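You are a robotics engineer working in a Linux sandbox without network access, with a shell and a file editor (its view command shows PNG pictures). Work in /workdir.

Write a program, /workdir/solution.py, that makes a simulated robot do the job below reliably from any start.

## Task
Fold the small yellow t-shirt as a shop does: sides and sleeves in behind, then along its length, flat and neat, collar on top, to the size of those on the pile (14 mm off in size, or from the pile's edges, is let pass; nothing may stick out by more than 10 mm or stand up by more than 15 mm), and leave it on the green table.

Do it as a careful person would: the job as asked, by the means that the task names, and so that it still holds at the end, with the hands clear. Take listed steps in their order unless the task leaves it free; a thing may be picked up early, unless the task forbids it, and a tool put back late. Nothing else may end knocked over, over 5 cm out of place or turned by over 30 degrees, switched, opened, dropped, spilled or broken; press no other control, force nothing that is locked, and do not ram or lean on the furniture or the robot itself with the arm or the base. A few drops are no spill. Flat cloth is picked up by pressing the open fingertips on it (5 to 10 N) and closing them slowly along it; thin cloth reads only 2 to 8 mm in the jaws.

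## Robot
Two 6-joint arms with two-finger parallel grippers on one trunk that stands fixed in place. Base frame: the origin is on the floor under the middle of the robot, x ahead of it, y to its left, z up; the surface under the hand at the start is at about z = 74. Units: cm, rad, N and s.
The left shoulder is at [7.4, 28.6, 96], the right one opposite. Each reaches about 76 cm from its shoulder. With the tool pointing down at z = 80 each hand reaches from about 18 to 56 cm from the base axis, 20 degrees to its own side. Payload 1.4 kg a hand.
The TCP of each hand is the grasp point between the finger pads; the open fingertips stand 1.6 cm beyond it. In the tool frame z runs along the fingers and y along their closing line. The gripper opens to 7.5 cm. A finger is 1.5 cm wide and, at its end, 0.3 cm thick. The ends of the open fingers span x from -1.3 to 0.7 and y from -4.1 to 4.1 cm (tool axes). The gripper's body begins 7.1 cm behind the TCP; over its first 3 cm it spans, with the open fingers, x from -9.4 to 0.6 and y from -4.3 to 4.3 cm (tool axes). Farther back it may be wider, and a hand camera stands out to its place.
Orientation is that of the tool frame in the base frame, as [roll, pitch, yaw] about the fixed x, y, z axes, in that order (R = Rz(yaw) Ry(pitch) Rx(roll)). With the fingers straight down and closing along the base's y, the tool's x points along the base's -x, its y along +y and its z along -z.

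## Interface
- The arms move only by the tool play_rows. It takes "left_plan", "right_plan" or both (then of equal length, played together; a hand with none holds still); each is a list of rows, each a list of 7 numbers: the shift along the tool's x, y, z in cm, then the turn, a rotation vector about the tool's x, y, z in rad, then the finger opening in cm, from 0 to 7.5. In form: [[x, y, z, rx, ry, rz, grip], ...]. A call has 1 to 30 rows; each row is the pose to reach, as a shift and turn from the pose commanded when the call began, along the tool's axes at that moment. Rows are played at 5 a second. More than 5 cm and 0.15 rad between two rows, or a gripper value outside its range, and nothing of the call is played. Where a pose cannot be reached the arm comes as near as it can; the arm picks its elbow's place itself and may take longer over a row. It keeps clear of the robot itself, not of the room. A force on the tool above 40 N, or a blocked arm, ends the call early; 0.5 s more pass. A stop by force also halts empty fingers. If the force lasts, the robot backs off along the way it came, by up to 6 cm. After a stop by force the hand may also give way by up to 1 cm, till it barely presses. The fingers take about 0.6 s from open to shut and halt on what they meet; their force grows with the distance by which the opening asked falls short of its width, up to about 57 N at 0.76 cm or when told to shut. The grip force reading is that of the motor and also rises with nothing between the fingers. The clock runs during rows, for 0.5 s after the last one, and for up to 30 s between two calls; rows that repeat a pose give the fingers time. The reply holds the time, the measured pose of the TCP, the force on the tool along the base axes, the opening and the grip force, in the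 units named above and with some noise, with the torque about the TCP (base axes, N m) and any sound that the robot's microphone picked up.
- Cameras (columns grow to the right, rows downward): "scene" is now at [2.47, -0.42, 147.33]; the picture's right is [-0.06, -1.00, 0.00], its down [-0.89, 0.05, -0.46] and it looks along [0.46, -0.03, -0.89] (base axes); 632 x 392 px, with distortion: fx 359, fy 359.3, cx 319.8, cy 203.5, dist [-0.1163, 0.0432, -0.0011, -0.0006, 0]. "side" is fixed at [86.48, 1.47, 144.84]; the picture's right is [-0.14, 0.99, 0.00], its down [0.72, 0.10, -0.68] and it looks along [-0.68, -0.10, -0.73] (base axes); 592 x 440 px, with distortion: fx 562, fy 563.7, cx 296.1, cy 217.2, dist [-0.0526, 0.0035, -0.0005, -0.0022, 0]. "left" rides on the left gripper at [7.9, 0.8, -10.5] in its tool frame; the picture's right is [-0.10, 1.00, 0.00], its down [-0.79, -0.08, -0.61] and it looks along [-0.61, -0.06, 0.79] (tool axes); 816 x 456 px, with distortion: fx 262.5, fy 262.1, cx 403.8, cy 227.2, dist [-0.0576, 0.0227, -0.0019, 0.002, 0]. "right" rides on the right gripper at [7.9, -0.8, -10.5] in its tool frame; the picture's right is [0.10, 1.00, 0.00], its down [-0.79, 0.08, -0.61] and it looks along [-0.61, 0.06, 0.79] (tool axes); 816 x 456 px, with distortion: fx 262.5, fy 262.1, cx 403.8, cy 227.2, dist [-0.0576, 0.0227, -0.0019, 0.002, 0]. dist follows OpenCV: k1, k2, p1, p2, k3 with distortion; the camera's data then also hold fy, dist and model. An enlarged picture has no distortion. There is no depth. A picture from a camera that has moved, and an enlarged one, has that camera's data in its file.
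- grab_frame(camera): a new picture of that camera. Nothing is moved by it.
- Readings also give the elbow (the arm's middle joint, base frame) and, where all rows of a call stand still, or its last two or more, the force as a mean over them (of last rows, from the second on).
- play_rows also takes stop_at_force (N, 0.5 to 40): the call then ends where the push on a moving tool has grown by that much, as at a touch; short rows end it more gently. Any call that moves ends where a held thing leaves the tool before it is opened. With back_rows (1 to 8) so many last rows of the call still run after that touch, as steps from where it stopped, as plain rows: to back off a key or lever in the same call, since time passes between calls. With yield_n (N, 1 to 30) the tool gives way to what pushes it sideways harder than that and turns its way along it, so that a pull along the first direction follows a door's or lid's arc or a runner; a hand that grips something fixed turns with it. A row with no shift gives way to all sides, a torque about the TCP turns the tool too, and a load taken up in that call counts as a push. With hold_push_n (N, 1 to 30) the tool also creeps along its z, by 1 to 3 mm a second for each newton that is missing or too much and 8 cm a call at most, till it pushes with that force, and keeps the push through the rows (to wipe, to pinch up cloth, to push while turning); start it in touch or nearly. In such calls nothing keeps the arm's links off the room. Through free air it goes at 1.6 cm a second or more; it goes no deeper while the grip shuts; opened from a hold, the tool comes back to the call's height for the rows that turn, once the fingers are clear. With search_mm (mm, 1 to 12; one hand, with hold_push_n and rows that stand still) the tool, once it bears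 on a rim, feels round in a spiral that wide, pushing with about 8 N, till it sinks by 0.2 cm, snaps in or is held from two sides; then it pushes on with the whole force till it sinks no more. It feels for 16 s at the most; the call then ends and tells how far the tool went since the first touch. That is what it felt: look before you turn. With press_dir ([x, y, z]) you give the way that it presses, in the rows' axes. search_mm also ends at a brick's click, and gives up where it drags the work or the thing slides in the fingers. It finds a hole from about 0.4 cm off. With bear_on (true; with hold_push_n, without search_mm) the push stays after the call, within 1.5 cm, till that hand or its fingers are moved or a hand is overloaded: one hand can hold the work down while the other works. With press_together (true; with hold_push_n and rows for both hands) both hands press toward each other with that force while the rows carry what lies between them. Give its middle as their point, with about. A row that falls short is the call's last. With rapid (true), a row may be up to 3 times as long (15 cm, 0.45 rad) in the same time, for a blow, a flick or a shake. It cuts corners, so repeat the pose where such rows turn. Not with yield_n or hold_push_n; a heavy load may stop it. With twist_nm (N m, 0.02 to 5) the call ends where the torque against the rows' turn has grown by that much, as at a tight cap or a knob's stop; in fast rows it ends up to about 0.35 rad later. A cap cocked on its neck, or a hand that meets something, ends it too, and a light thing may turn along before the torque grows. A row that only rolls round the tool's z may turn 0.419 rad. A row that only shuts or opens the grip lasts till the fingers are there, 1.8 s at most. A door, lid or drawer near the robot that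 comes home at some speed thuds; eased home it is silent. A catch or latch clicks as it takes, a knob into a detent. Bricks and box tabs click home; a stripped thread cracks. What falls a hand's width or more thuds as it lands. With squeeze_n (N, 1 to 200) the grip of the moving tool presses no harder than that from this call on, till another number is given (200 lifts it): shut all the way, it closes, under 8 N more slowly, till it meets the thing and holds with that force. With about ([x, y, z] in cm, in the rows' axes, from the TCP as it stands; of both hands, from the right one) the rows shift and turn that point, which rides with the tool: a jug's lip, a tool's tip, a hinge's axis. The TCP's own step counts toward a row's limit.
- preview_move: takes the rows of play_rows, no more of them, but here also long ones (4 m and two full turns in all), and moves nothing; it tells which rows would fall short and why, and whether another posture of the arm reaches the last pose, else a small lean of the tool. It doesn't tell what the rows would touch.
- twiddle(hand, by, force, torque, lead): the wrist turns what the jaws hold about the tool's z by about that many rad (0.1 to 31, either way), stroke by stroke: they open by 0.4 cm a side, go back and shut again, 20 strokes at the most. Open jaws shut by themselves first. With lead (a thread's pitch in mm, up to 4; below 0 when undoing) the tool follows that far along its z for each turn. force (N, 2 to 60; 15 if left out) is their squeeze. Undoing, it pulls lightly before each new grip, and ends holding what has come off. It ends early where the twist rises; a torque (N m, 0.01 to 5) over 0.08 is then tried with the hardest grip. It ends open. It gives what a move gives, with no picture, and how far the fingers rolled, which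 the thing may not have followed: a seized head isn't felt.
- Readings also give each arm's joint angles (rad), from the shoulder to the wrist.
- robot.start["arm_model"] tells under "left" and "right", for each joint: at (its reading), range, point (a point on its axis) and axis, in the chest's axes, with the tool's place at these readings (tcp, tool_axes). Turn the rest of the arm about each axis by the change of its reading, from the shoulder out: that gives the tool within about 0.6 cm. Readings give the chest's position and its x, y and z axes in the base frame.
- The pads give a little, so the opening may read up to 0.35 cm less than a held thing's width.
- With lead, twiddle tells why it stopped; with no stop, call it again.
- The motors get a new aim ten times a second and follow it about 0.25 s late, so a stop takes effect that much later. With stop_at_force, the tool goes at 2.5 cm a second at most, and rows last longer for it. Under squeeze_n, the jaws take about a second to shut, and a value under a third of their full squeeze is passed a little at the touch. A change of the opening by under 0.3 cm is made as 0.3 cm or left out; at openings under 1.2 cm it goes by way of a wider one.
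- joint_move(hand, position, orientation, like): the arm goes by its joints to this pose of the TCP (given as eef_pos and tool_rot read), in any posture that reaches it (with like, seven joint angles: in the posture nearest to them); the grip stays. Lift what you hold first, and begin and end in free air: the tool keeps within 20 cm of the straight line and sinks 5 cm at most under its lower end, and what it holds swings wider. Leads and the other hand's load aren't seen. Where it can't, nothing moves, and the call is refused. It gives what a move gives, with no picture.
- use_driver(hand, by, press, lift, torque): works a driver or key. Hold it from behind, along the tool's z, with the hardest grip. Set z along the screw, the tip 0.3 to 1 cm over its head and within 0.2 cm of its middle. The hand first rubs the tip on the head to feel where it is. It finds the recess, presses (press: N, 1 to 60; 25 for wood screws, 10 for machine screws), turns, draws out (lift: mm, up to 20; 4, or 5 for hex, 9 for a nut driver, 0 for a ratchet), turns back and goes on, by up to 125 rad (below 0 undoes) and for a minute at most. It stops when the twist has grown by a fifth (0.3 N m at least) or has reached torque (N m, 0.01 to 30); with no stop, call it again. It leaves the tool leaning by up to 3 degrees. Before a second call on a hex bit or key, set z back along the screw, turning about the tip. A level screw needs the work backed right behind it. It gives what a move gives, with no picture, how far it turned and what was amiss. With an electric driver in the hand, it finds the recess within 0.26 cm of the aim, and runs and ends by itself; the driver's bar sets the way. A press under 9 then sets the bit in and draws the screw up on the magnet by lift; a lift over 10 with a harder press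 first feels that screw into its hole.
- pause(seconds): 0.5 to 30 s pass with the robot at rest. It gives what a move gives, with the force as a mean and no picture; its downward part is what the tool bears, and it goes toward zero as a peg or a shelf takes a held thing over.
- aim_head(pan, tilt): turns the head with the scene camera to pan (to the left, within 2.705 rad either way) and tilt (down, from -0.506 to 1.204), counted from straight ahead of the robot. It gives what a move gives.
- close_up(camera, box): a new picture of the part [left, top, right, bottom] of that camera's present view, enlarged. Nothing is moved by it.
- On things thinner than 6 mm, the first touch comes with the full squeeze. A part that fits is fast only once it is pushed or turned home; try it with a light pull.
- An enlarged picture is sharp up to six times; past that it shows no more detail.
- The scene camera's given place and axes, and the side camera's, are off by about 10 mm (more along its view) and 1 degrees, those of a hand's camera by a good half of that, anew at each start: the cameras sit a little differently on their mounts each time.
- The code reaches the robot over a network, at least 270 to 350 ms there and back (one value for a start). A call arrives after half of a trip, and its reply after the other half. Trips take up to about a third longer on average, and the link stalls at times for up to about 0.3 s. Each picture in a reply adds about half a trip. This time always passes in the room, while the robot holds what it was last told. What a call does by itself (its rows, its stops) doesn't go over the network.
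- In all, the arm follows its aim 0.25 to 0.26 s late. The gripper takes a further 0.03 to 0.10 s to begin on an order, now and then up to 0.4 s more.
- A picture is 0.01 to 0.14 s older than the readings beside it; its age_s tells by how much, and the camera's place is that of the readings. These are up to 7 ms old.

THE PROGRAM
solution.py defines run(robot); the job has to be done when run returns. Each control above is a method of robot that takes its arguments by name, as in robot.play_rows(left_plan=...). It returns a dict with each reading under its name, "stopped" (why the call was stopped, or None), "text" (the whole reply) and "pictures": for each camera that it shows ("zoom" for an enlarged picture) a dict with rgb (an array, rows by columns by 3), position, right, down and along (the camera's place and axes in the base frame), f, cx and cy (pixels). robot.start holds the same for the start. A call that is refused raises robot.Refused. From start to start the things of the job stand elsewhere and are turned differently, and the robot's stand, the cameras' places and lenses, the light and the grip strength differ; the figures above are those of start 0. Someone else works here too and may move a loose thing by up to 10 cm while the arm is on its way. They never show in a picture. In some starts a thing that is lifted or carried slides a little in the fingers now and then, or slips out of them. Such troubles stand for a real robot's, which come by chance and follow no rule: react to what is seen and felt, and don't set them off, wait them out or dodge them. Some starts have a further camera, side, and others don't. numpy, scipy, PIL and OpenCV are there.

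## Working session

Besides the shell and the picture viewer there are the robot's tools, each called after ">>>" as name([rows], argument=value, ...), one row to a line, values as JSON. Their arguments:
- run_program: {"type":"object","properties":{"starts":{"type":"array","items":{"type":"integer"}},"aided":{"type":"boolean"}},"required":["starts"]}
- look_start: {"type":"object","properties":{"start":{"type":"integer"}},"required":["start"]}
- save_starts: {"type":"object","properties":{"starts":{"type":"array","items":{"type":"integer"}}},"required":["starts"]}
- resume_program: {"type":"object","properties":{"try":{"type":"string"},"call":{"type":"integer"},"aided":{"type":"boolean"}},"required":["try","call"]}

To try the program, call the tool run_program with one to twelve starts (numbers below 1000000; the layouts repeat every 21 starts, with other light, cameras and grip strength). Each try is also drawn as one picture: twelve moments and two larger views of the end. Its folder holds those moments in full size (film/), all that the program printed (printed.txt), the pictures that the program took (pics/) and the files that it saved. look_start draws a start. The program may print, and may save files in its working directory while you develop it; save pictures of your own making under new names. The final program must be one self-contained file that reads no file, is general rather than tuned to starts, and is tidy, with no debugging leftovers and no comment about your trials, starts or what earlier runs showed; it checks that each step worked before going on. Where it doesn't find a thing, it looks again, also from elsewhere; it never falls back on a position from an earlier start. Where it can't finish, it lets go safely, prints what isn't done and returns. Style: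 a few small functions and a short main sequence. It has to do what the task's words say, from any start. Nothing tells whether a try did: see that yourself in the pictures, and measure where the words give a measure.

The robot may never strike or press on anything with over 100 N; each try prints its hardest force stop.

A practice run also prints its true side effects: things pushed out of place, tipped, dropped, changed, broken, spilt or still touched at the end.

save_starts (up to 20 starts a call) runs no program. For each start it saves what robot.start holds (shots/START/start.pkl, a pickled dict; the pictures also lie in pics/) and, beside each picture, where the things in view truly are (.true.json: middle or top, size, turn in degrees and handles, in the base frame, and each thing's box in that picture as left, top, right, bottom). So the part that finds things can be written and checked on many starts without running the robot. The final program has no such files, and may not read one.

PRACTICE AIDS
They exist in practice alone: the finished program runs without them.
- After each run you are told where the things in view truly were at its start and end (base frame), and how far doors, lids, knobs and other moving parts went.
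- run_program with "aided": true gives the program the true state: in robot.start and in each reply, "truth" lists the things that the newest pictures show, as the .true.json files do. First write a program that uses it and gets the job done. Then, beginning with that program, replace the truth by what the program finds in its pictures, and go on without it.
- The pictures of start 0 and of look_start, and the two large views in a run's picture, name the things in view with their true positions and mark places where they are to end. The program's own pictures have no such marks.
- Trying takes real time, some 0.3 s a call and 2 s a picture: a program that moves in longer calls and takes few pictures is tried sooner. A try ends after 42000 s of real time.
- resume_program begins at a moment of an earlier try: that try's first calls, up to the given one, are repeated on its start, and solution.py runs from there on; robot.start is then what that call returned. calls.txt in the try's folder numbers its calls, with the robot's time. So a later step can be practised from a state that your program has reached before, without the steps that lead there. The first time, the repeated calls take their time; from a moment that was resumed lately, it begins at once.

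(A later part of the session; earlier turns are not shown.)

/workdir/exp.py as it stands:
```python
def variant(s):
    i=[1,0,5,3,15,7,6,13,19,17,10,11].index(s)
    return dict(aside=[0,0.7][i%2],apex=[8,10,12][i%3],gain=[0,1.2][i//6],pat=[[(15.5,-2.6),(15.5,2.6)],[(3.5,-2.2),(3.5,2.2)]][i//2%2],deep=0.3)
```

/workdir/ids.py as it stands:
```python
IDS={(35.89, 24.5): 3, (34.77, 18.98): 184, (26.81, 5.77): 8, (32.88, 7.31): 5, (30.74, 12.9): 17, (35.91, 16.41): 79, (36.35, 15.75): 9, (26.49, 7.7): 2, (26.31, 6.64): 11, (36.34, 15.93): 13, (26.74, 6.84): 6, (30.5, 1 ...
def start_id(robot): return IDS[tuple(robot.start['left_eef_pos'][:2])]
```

View /workdir/tmp/a.png

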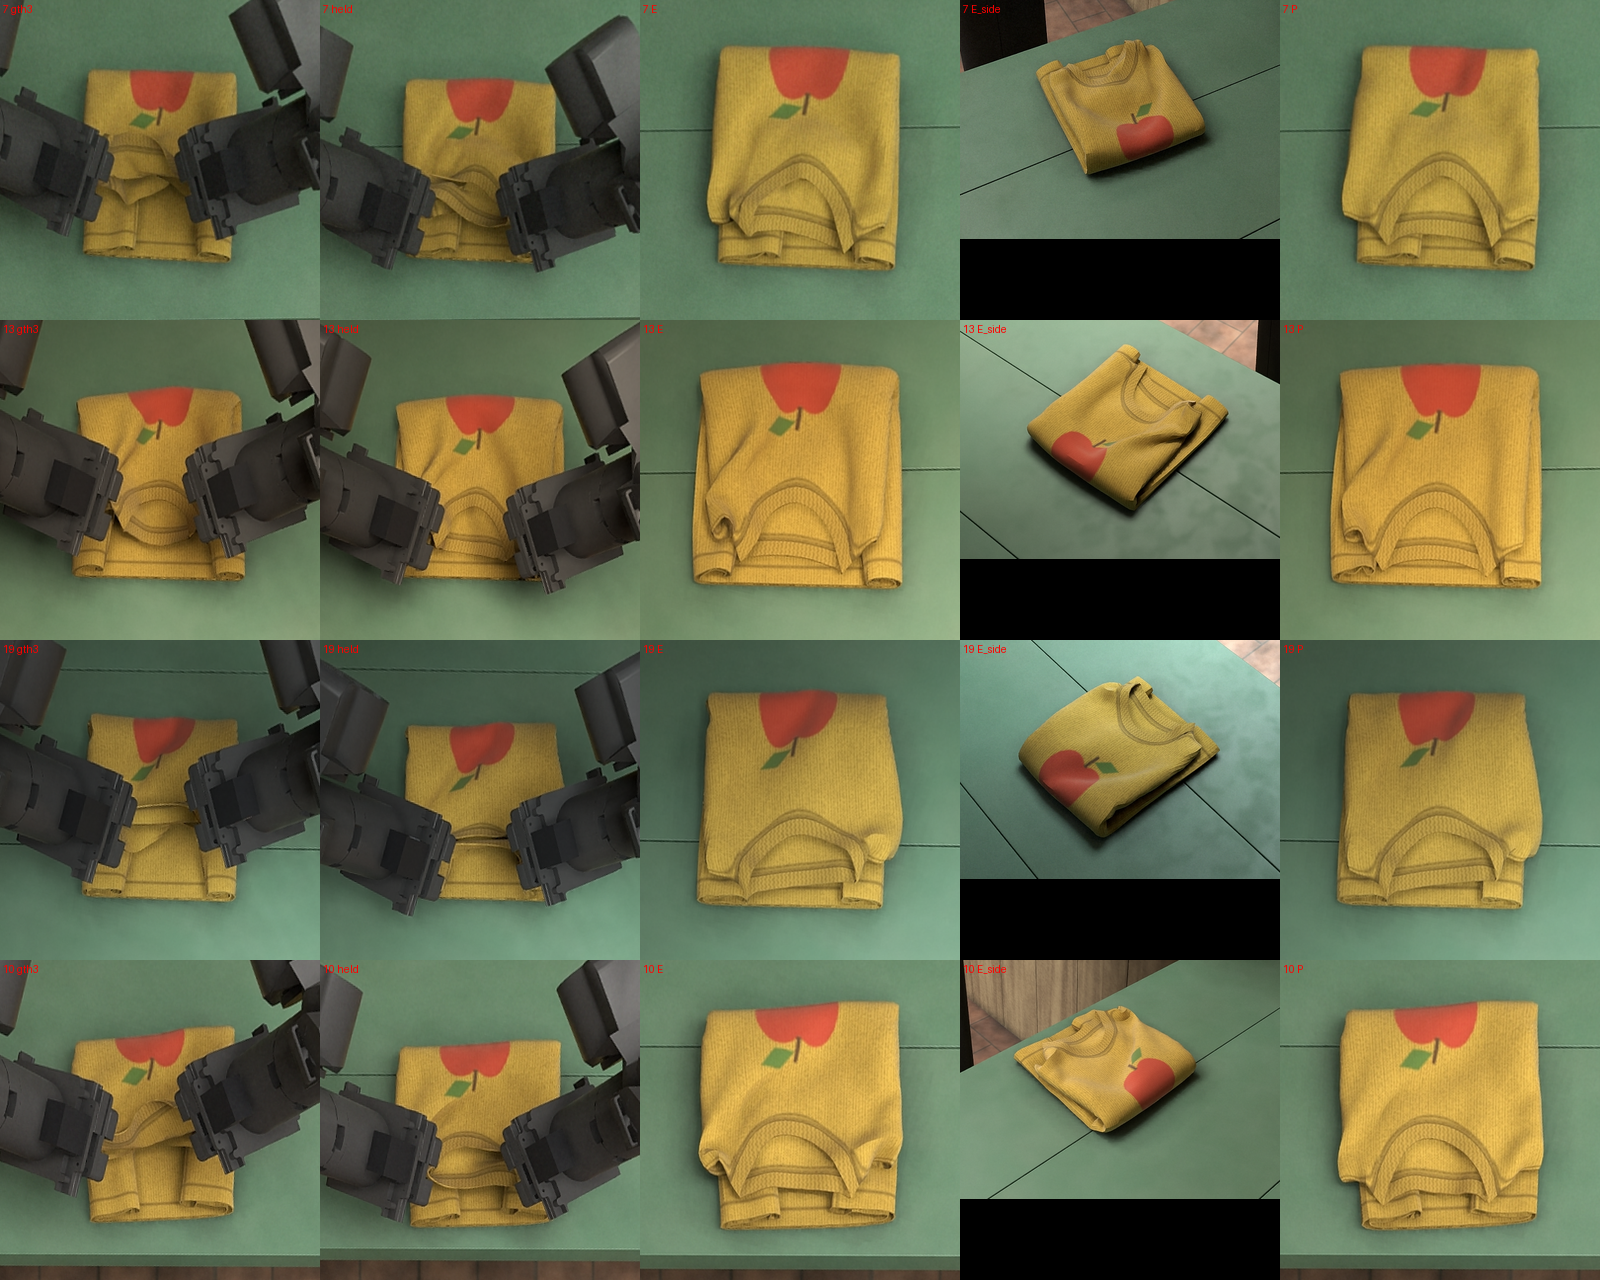

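```bash
cd /workdir; ls; cat mk.sh
```

```text
__pycache__
dev.py
exp.py
exp_dry.py
final.py
ids.py
kin.py
lib.py
mk.sh
pics
rep.py
runs
sheet.py
shots
solution.py
start0
steps.py
steps_old.py
tmp
#!/bin/bash
cd /workdir
if [ "$1" = dev ]; then cat final.py dev.py ids.py exp.py > solution.py; else grep -v '#DEV$' final.py > solution.py; fi
python3 -m py_compile solution.py
```

```bash
cd /workdir; sed -n 1,420p final.py
```

```text
"""Fold the small yellow t-shirt to the size of those on the pile.

The shirt lies back up, its hem toward the robot. It is slid square and within reach, the right hand folds in
one side and then the other by the sleeve, and both hands bring the shoulders over onto the hem. Before each step
the head camera tells how far the job has got. Near the cloth the hand cameras correct the arms' own readings.

Lengths are in cm. On the shirt, `a` runs from the hem to the collar and `s` from the middle line to the left.
"""
import cv2
import numpy as np
from scipy.ndimage import median_filter
from scipy.optimize import least_squares
from scipy.spatial import cKDTree
from scipy.spatial.transform import Rotation as Rot

TABLE = 74.0
UP = np.array([0.0, 0.0, 1.0])
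LEVEL = np.array([1.0, 1.0, 0.0])
SIDE = {'left': 1, 'right': -1}
BASE = {'left': np.array([6.0, 30.0]), 'right': np.array([6.0, -30.0])}
PARK = {'left': ([30, 24, 96], -0.2), 'right': ([18, -54, 96], -1.0)}
TIP = np.array([0.5, 0.0, 1.6])         # where the fingertips touch, in the tool's axes
EMPTY = 0.015                           # shut jaws that read less hold no cloth

HALF_SHIRT = [(0, 0), (0, 13.45), (20.45, 13.6), (19.2, 17.2), (26.3, 21.7), (27.1, 21.3), (31.2, 14.3),
              (34.9, 5.9), (35.9, 4.7), (34.9, 2.4), (34.65, 0)]
LENGTH = 35.9
PILE_SIZE = np.array([17.8, 16.3])      # length and width of a folded shirt
LEEWAY = 1.4
FOLD_LINE = 7.6                         # the side folds spread a little under the last fold
FLAT, ONE_SIDE, STRIP, FOLDED = range(4)


class Upset(Exception):
    """A step went wrong; it can be begun again after a new look."""


class Failed(Exception):
    """The job can't be finished."""


# ---------------------------------------------------------------- geometry

class Frame:
    """Where the shirt lies: the middle of its hem, and its heading."""

    def __init__(self, x, y, heading):
        self.origin, self.heading = np.array([x, y, TABLE]), heading
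        self.u = np.array([np.cos(heading), np.sin(heading), 0])
        self.v = np.array([-np.sin(heading), np.cos(heading), 0])

    def __call__(self, a, s, height=0):
        return self.origin + a * self.u + s * self.v + height * UP

    def local(self, points):
        return (points[..., :2] - self.origin[:2]) @ np.c_[self.u[:2], self.v[:2]]

    def numbers(self):
        return np.r_[self.origin[:2], self.heading]

    def toward(self, other, part, pivot):
        """The frame part of the way to another, the shirt's point `pivot` going straight."""
        heading = self.heading + (other.heading - self.heading) * part
        return frame_through(self(*pivot) * (1 - part) + other(*pivot) * part, pivot, heading)


def frame_through(place, point, heading):
    """The frame that has the shirt's point (a, s) at this place."""
    return Frame(*(place[:2] - Frame(0, 0, heading)(*point)[:2]), heading)


def stage_outlines():
    """Close points (a, s) on the shirt's outline at each stage of the job."""
    corners = np.array(HALF_SHIRT + [(a, -s) for a, s in HALF_SHIRT[-2::-1]])
    flat = np.vstack([np.linspace(p, q, int(np.linalg.norm(q - p) * 10), endpoint=False)
                      for p, q in zip(corners[:-1], corners[1:])])
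    length, half = PILE_SIZE[0] + 0.7, PILE_SIZE[1] / 2
    limits = {FLAT: (LENGTH, -99, 99), ONE_SIDE: (LENGTH, -FOLD_LINE, 99), STRIP: (LENGTH, -FOLD_LINE, FOLD_LINE),
              FOLDED: (length, -half, half)}
    return {stage: np.unique(np.clip(flat, [0, right], [top, left]).round(1), axis=0)
            for stage, (top, right, left) in limits.items()}


SHAPES = stage_outlines()


def tool(heading, tilt):
    """The tool pointing down, tilted so that the fingers point out along `heading` and their tips stay level."""
    return Rot.from_euler('ZY', [heading, -tilt]) * Rot.from_matrix(np.diag([-1.0, 1.0, -1.0]))


def reach_margin(hand, tip, turn):
    """How far the arm is from being stretched or at its wrist's stop, and the normal of the arm's plane."""
    wrist = tip + turn.apply([-4.39, 0, -16.64] - TIP)
    out = np.r_[wrist[:2] - BASE[hand], 0]
    radius = np.linalg.norm(out)
    fingers = turn.apply(UP)
    link = np.arctan2(fingers @ out / radius, fingers[2]) % (2 * np.pi)
    x, y = radius - 2 - 7.4 * np.sin(link), wrist[2] - 96 - 7.4 * np.cos(link)
    span = np.hypot(x, y)
    forearm = np.arctan2(x, y) + np.arccos(np.clip((span ** 2 + 25.23 ** 2 - 26.4 ** 2) / (2 * span * 25.23), -1, 1))
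    return min((50.6 - span) / 10, 1.72 - link + forearm), np.cross(out / radius, UP)


def eased(hand, tip, turn):
    """This turn of the tool, leant outward no more than it takes to reach the point."""
    normal = reach_margin(hand, tip, turn)[1]
    for lean in np.arange(0, 0.9, 0.02):
        leant = Rot.from_rotvec(normal * lean) * turn
        if reach_margin(hand, tip, leant)[0] >= 0:
            break
    return leant


def least_tilt(hand, tip, heading, lean=Rot.identity(), most=0.6):
    """The least tilt of the tool at which the arm reaches this point with ease."""
    for tilt in np.arange(0.1, most + 0.01, 0.05):
        if reach_margin(hand, tip, lean * tool(heading, tilt))[0] > 0.08:
            break
    return tilt


# ---------------------------------------------------------------- pictures

def lens(pic):
    matrix = np.array([[pic['f'], 0, pic['cx']], [0, pic.get('fy', pic['f']), pic['cy']], [0, 0, 1.0]])
    return matrix, np.zeros(5) if pic.get('dist') is None else np.array(pic['dist'], float)


def project(pic, points):
    """The pixels at which points of the room show."""
    d = (np.asarray(points, float) - pic['position']) @ np.c_[pic['right'], pic['down'], pic['along']]
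    matrix, (k1, k2, p1, p2, _) = lens(pic)
    x, y = d[..., 0] / d[..., 2], d[..., 1] / d[..., 2]
    r = np.minimum(x * x + y * y, 4)
    gain = 1 + k1 * r + k2 * r * r
    x, y = x * gain + 2 * p1 * x * y + p2 * (r + 2 * x * x), y * gain + p1 * (r + 2 * y * y) + 2 * p2 * x * y
    return np.stack([x, y, np.ones_like(x)], -1) @ matrix[:2].T


def rays(pic, pixels):
    """The unit rays through these pixels."""
    if not len(pixels):
        return np.zeros((0, 3))
    xy = cv2.undistortPoints(np.asarray(pixels, float).reshape(-1, 1, 2), *lens(pic)).reshape(-1, 2)
    d = xy[:, :1] * pic['right'] + xy[:, 1:] * pic['down'] + pic['along']
    return d / np.linalg.norm(d, axis=1, keepdims=True)


def hit(eye, directions, height):
    """Where rays meet the level plane at this height over the table."""
    return (eye + directions * (TABLE + height - eye[2]) / np.minimum(directions[:, 2:], -1e-3))[:, :2]


def shifted(pic, pivot, error):
    """The picture with its camera turned about a pivot by error[3:] and shifted by error[:3]."""
    turn = Rot.from_rotvec(error[3:])
    return {**pic, 'position': pivot + error[:3] + turn.apply(pic['position'] - pivot),
            **{axis: turn.apply(pic[axis]) for axis in ('right', 'down', 'along')}}


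def edge_pixels(pic, gap=8, whole=False):
    """Pixels where yellow cloth borders on the green table; with `whole`, those of the biggest piece alone."""
    r, g, b = cv2.split(cv2.GaussianBlur(pic['rgb'].astype(np.float32), (0, 0), 1.0) + 1)
    red, blue, lit = np.log(r / g), np.log(b / g), np.maximum(r, g) > 32
    table = lit & (red < -0.07) & (blue < -0.08)
    red0, blue0 = (np.median(red[table]), np.median(blue[table])) if table.sum() > 200 else (-0.2, -0.27)
    red, blue = red - red0, blue - blue0

    def clean(mask, size):
        return cv2.morphologyEx((lit & mask).astype(np.uint8), cv2.MORPH_OPEN, np.ones((size, size), np.uint8))

    yellow = clean((red > 0.2) & (blue < -0.25), 3)
    border = cv2.dilate(clean((red < 0.1) & (blue > -0.15) & (blue < 0.12), 2), np.ones((2 * gap + 1,) * 2, np.uint8))
    border[:3] = border[-3:] = border[:, :3] = border[:, -3:] = 0
    contours = cv2.findContours(yellow, cv2.RETR_EXTERNAL, cv2.CHAIN_APPROX_NONE)[0]
    pieces = [c[border[c[:, 0, 1], c[:, 0, 0]] > 0, 0] for c in contours if cv2.contourArea(c) > 400]
    pieces.append(np.zeros((0, 2), int))
    return max(pieces, key=len) if whole else np.vstack(pieces)


def outline(pic, height=0.4, whole=False):
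    """The cloth's edge as points (x, y), taken to lie at this height over the table."""
    return hit(pic['position'], rays(pic, edge_pixels(pic, whole=whole)), height)


def thinned(points, count):
    return points[::max(1, len(points) // count)]


def fit(points, shape, guess):
    """The frame near `guess` that lays a shape on the points, and the share of them that it explains."""
    if len(points) < 20 or len(shape) < 20:
        return guess, 0.0
    tree, points, x = cKDTree(shape), thinned(points, 300), guess.numbers()

    def misses(x):
        return tree.query(Frame(*x).local(points))[0]

    for scale in (1.5, 0.6, 0.25):
        x = least_squares(misses, x, loss='cauchy', f_scale=scale, x_scale=[1, 1, 0.05], max_nfev=25).x
    return Frame(*x), float((misses(x) < 0.5).mean())


def recognise(points, edge):
    """The stage whose outline is most like these points: how like (0 to 1), the stage and its frame."""
    found = []
    for stage, shape in SHAPES.items() if len(points) >= 100 else ():
        for heading in (-0.35, 0, 0.35):
            a, s = Frame(0, 0, heading).local(points).T
            far_end = Frame(0, 0, heading)(a.max(), (s.min() + s.max()) / 2)
            guess = frame_through(far_end, (shape[:, 0].max(), (shape[:, 1].min() + shape[:, 1].max()) / 2), heading)
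            frame = fit(points, shape, guess)[0]
            seen, due = frame.local(points), shape[frame.origin[0] + shape @ [frame.u[0], frame.v[0]] > edge + 1]
            if len(due):
                likeness = (cKDTree(shape).query(seen)[0] < 1).mean() * (cKDTree(seen).query(due)[0] < 1).mean()
                found.append((likeness, stage, frame))
    return max(found, key=lambda f: f[0], default=(0, None, None))


def camera_error(pic, pixels, pivot, edge, height, guess, spread, rounds):
    """The shift and turn of a camera (see `shifted`) that lay these pixels on a known edge, and the share that fit."""
    d, tree, arm = thinned(rays(pic, pixels), 250), cKDTree(edge), pic['position'] - pivot

    def misses(x):
        turn = Rot.from_rotvec(x[3:])
        return tree.query(hit(pivot + x[:3] + turn.apply(arm), turn.apply(d), height))[0] * np.sqrt(-d[:, 2])

    x = guess
    for scale, weight in rounds:
        x = least_squares(lambda x: np.r_[np.sqrt(np.log1p((misses(x) / scale) ** 2) * weight / len(d)),
                                          (x - guess) / spread], x, x_scale=spread, max_nfev=30).x
    return x, float((misses(x) < 0.3).mean())


def fingertips(pic, tip, turn, width):
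    """The way from a hand's camera to the middle of its fingertips, in the tool's axes; they stand before cloth."""
    red, pixels = cv2.GaussianBlur(pic['rgb'][..., 0].astype(np.float32), (0, 0), 0.7), []
    for side in (-1, 1):
        u, v = project(pic, tip + turn.apply([0, side * (width / 2 + 0.2), 0])).astype(int)
        window = red[v - 28:v + 32, u - 30:u + 30]
        labels = cv2.connectedComponents((window < 0.66 * np.median(window[:25])).astype(np.uint8))[1]
        rows, columns = np.nonzero(labels == np.bincount(labels[-1], labels[-1] > 0).argmax())
        if not labels[-1].any() or rows.min() == 0:
            return turn.inv().apply(tip - pic['position'])
        pixels.append([u - 30 + columns[rows <= rows.min() + 2].mean(), v - 28 + rows.min()])
    d = turn.inv().apply(rays(pic, pixels))
    d /= np.linalg.norm(d[:, [0, 2]], axis=1, keepdims=True)
    return d.mean(0) * (width + 0.5) / (d[1, 1] - d[0, 1])


def gripper_mask(pic, tip, turn, width):
    """The part of a hand's picture that its own gripper may hide."""
    mask, w = np.zeros(pic['rgb'].shape[:2], np.uint8), width / 2
    finger = np.array([(0.2, w, 0.2), (0.2, w + 0.5, 0.2), (-2, w, 0), (-8, w, -7), (0.2, w, -8), (0.2, w + 2.4, -7)])
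    body = [(x, y, z) for x, z in ((0.3, -7.3), (1, -12)) for y in (-6.5, 6.5)]
    for part in (finger, finger * [1, -1, 1], body):
        cv2.fillConvexPoly(mask, cv2.convexHull(project(pic, tip + turn.apply(part)).astype(np.int32)), 1)
    return cv2.dilate(mask, np.ones((13, 13), np.uint8)) > 0


def table_map(pic, shirt):
    """The x of the table's near edge, and the y of the pile's near side (None where no pile shows)."""
    (hem_x, hem_y), steps = shirt.origin[:2], np.arange(55, -55, -0.25)
    x, y = np.meshgrid(hem_x + 17 + steps, hem_y - 12 + steps, indexing='ij')
    grid = np.stack([x, y, np.full_like(x, TABLE)], -1)
    top = cv2.remap(np.ascontiguousarray(pic['rgb']), project(pic, grid).astype(np.float32), None, cv2.INTER_LINEAR)
    top = cv2.GaussianBlur(top.astype(np.float32), (0, 0), 1.2) + 2
    red, blue, lit = np.log(top[..., 0] / top[..., 1]), np.log(top[..., 2] / top[..., 1]), top.max(2) > 20
    green = lit & (x > hem_x) & (x < hem_x + 35) & (np.abs(y - hem_y) < 30) & (red < 0)
    red, blue = red - np.median(red[green]), blue - np.median(blue[green])
    table = ((lit & (red < 0.15)) | (blue < -0.25))[x[:, 0] < hem_x + 6][:, np.abs(y[0] - hem_y) < 16]
    edge = x[x[:, 0] < hem_x + 6, 0][np.argmin(median_filter(table.mean(1), 11) > 0.5)] + 1.45
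    other = (lit & (blue > 0.11) & (red < 0.1) & (x > edge + 3) & (x < edge + 45) & (y < hem_y)).astype(np.uint8)
    count, labels, stats, _ = cv2.connectedComponentsWithStats(
        cv2.morphologyEx(other, cv2.MORPH_OPEN, np.ones((7, 7), np.uint8)))
    if count < 2:
        return edge, None
    pile = grid[labels == 1 + stats[1:, cv2.CC_STAT_AREA].argmax()]
    return edge, hit(pic['position'], pile - pic['position'], 3.5)[:, 1].max()


# ---------------------------------------------------------------- arms

class Arm:
    """One arm: what it reads, what it was last told, and how far its readings are off."""

    def __init__(self, name, reading):
        self.name, self.side = name, SIDE[name]
        self.offset, self.twist, self.tip_from_camera = np.zeros(3), Rot.identity(), None
        self.read(reading)
        self.told = (self.tip, self.turn, self.width)

    def read(self, reading):
        self.turn = Rot.from_euler('xyz', reading[self.name + '_tool_rot'])
        self.tip = np.array(reading[self.name + '_eef_pos']) + self.turn.apply(TIP)
        self.width = reading[self.name + '_grip_width']
        self.push = reading[self.name + '_force'][2]

    def place(self):
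        """Where the fingertips truly are."""
        return self.tip + self.offset

    def rows(self, poses):
        """The rows for play_rows that lead through these poses (tip, turn, opening)."""
        tip0, turn0, _ = self.told
        back, tcp0 = turn0.inv(), tip0 - turn0.apply(TIP)
        return [np.r_[back.apply(tip - turn.apply(TIP) - tcp0), (back * turn).as_rotvec(),
                      np.clip(width, 0, 7.5)].tolist() for tip, turn, width in poses]


def interpolate(ways, step):
    """Ways of equally many poses, filled in so that no row is longer than `step` or turns too far."""
    filled = [[] for _ in ways]
    for i in range(len(ways[0]) - 1):
        legs = [(way[i], way[i + 1], (way[i][1].inv() * way[i + 1][1]).as_rotvec()) for way in ways]
        count = int(np.ceil(max(max(np.linalg.norm(q[0] - p[0]) / step, np.linalg.norm(turn) / 0.12, 1e-3)
                                for p, q, turn in legs)))
        for poses, (p, q, turn) in zip(filled, legs):
            poses += [(p[0] + (q[0] - p[0]) * k, p[1] * Rot.from_rotvec(turn * k), p[2] + (q[2] - p[2]) * k)
                      for k in np.arange(1, count + 1) / count]
    return filled


class Bot:
    """The robot, with what it knows of the table and of the shirt."""

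    def __init__(self, robot):
        self.robot = robot
        self.arms = self.left, self.right = Arm('left', robot.start), Arm('right', robot.start)
        self.head_pic, self.head_error = None, (np.zeros(3), np.zeros(6))
        self.edge, self.pile = -np.inf, None
        self.stage = self.shirt = self.outline = None

    def play(self, ways, step):
        """Lead arms together through poses (tip, turn, opening) as they read them."""
        ways = {arm: [arm.told] + [(tip, eased(arm.name, tip, turn), width) for tip, turn, width in way]
                for arm, way in ways.items()}
        filled = interpolate(list(ways.values()), step)
        for first in range(0, len(filled[0]), 30):
            parts = {arm: poses[first:first + 30] for arm, poses in zip(ways, filled)}
            reply = self.robot.play_rows(**{arm.name + '_plan': arm.rows(poses) for arm, poses in parts.items()})
            cut_short = reply['stopped'] or 'out of reach' in reply['text']
            for arm in self.arms:
                arm.read(reply)
            for arm, poses in parts.items():
                arm.told = (arm.tip, arm.turn, poses[-1][2]) if cut_short else poses[-1]
            dev_move(self, parts, reply, cut_short)  #DEV
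            if cut_short:
                return

    def go(self, ways, step=3.0, fine=False):
        """Lead arms through true poses (tip, turn[, opening]); `fine` makes up for their present lag."""
        told = {}
        for arm, way in ways.items():
            shift, width = (arm.told[0] - arm.tip if fine else 0) - arm.offset, arm.told[2]
            told[arm] = []
            for tip, turn, *opening in way:
                width = opening[0] if opening else width
                told[arm].append((np.asarray(tip, float) + shift, arm.twist.inv() * turn, width))
        self.play(told, step)

    def by(self, ways, step=3.0):
        """Lead arms through (shift, opening), counted from what they were last told."""
        self.play({arm: [(arm.told[0] + shift, arm.told[1], width) for shift, width in way]
                   for arm, way in ways.items()}, step)

    def settle(self, poses):
        """Bring arms closely to true poses, against their joints' friction."""
        for _ in range(2):
            if poses:
                self.go({arm: [pose] for arm, pose in poses.items()}, 1.0, fine=True)
            poses = {arm: pose for arm, pose in poses.items()
                     if np.linalg.norm((arm.place() - pose[0]) * [1, 1, 0.5]) >= 0.3}

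    def park(self):
        self.go({arm: [(PARK[arm.name][0], tool(PARK[arm.name][1], 0))] for arm in self.arms}, 4.5)

    def grab(self, camera):
        return self.robot.grab_frame(camera=camera)['pictures'][camera]

    def zoom(self, centre, half=26):
        """An enlarged picture from the head of a square of the table."""
        corners = project(self.head_pic, [[centre[0] + i * half, centre[1] + j * half, TABLE]
                                          for i in (-1, 1) for j in (-1, 1)])
        size = np.array(self.head_pic['rgb'].shape[1::-1])
        box = np.r_[np.clip(corners.min(0), 0, size - 20), np.clip(corners.max(0), 20, size)].astype(int)
        reply = self.robot.close_up(camera='scene', box=box.tolist())
        dev_zoom(self, reply, centre, half)  #DEV
        return shifted(reply['pictures']['zoom'], *self.head_error)

    def view(self, frame):
        """What shows of the shirt's outline while the hands are at work."""
        points = outline(self.zoom(frame(17, 0)))
        return points[np.linalg.norm(points - frame(17, 0)[:2], axis=1) < 36]

    def sight(self, arm, within=32, touching=False):
        """Correct an arm's readings by the shirt's outline in its camera; touching, only tell where the tips are."""
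        pic, first = self.grab(arm.name), arm.tip_from_camera is None
        if first:
            arm.tip_from_camera = fingertips(pic, arm.tip, arm.turn, arm.width)
            log('   tipv', arm.name, arm.tip_from_camera)  #DEV
        tip = pic['position'] + arm.turn.apply(arm.tip_from_camera)
        guess = np.r_[arm.place() - tip, arm.twist.as_rotvec()]
        spread = np.array([1, 1, 0.75, 0.03, 0.03, 0.03]) * (2 if first else 1)
        if touching:
            guess[2], spread[2] = TABLE + 0.1 - tip[2], 0.1
        pixels = edge_pixels(pic, gap=18)
        pixels = pixels[~gripper_mask(pic, tip, arm.turn, arm.width)[pixels[:, 1], pixels[:, 0]]]
        d = rays(pic, pixels)
        pixels = pixels[(d[:, 2] < -0.25) & (np.linalg.norm(hit(pic['position'], d, 0.25) - tip[:2], axis=1) < within)]
        error, share = guess, 0.0
        if len(pixels) >= 20:
            error, share = camera_error(pic, pixels, tip, self.outline, 0.5 if self.stage == STRIP else 0.25,
                                        guess, spread, ((1.5, 30), (0.5, 60), (0.2, 100)))
        log('   sight', arm.name, 'TOUCH' * touching, 'at', tip + error[:3], 'off', tip + error[:3] - arm.tip, 'turn', np.degrees(error[3:]).round(1), 'q', round(share, 2), 'n', len(pixels))  #DEV
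        trusted = share > 0.5 and np.linalg.norm((error - guess)[:2]) < 3.5 * spread[0]
        if touching:
            return tip + error[:3] if trusted else arm.place()
        if not trusted:
```

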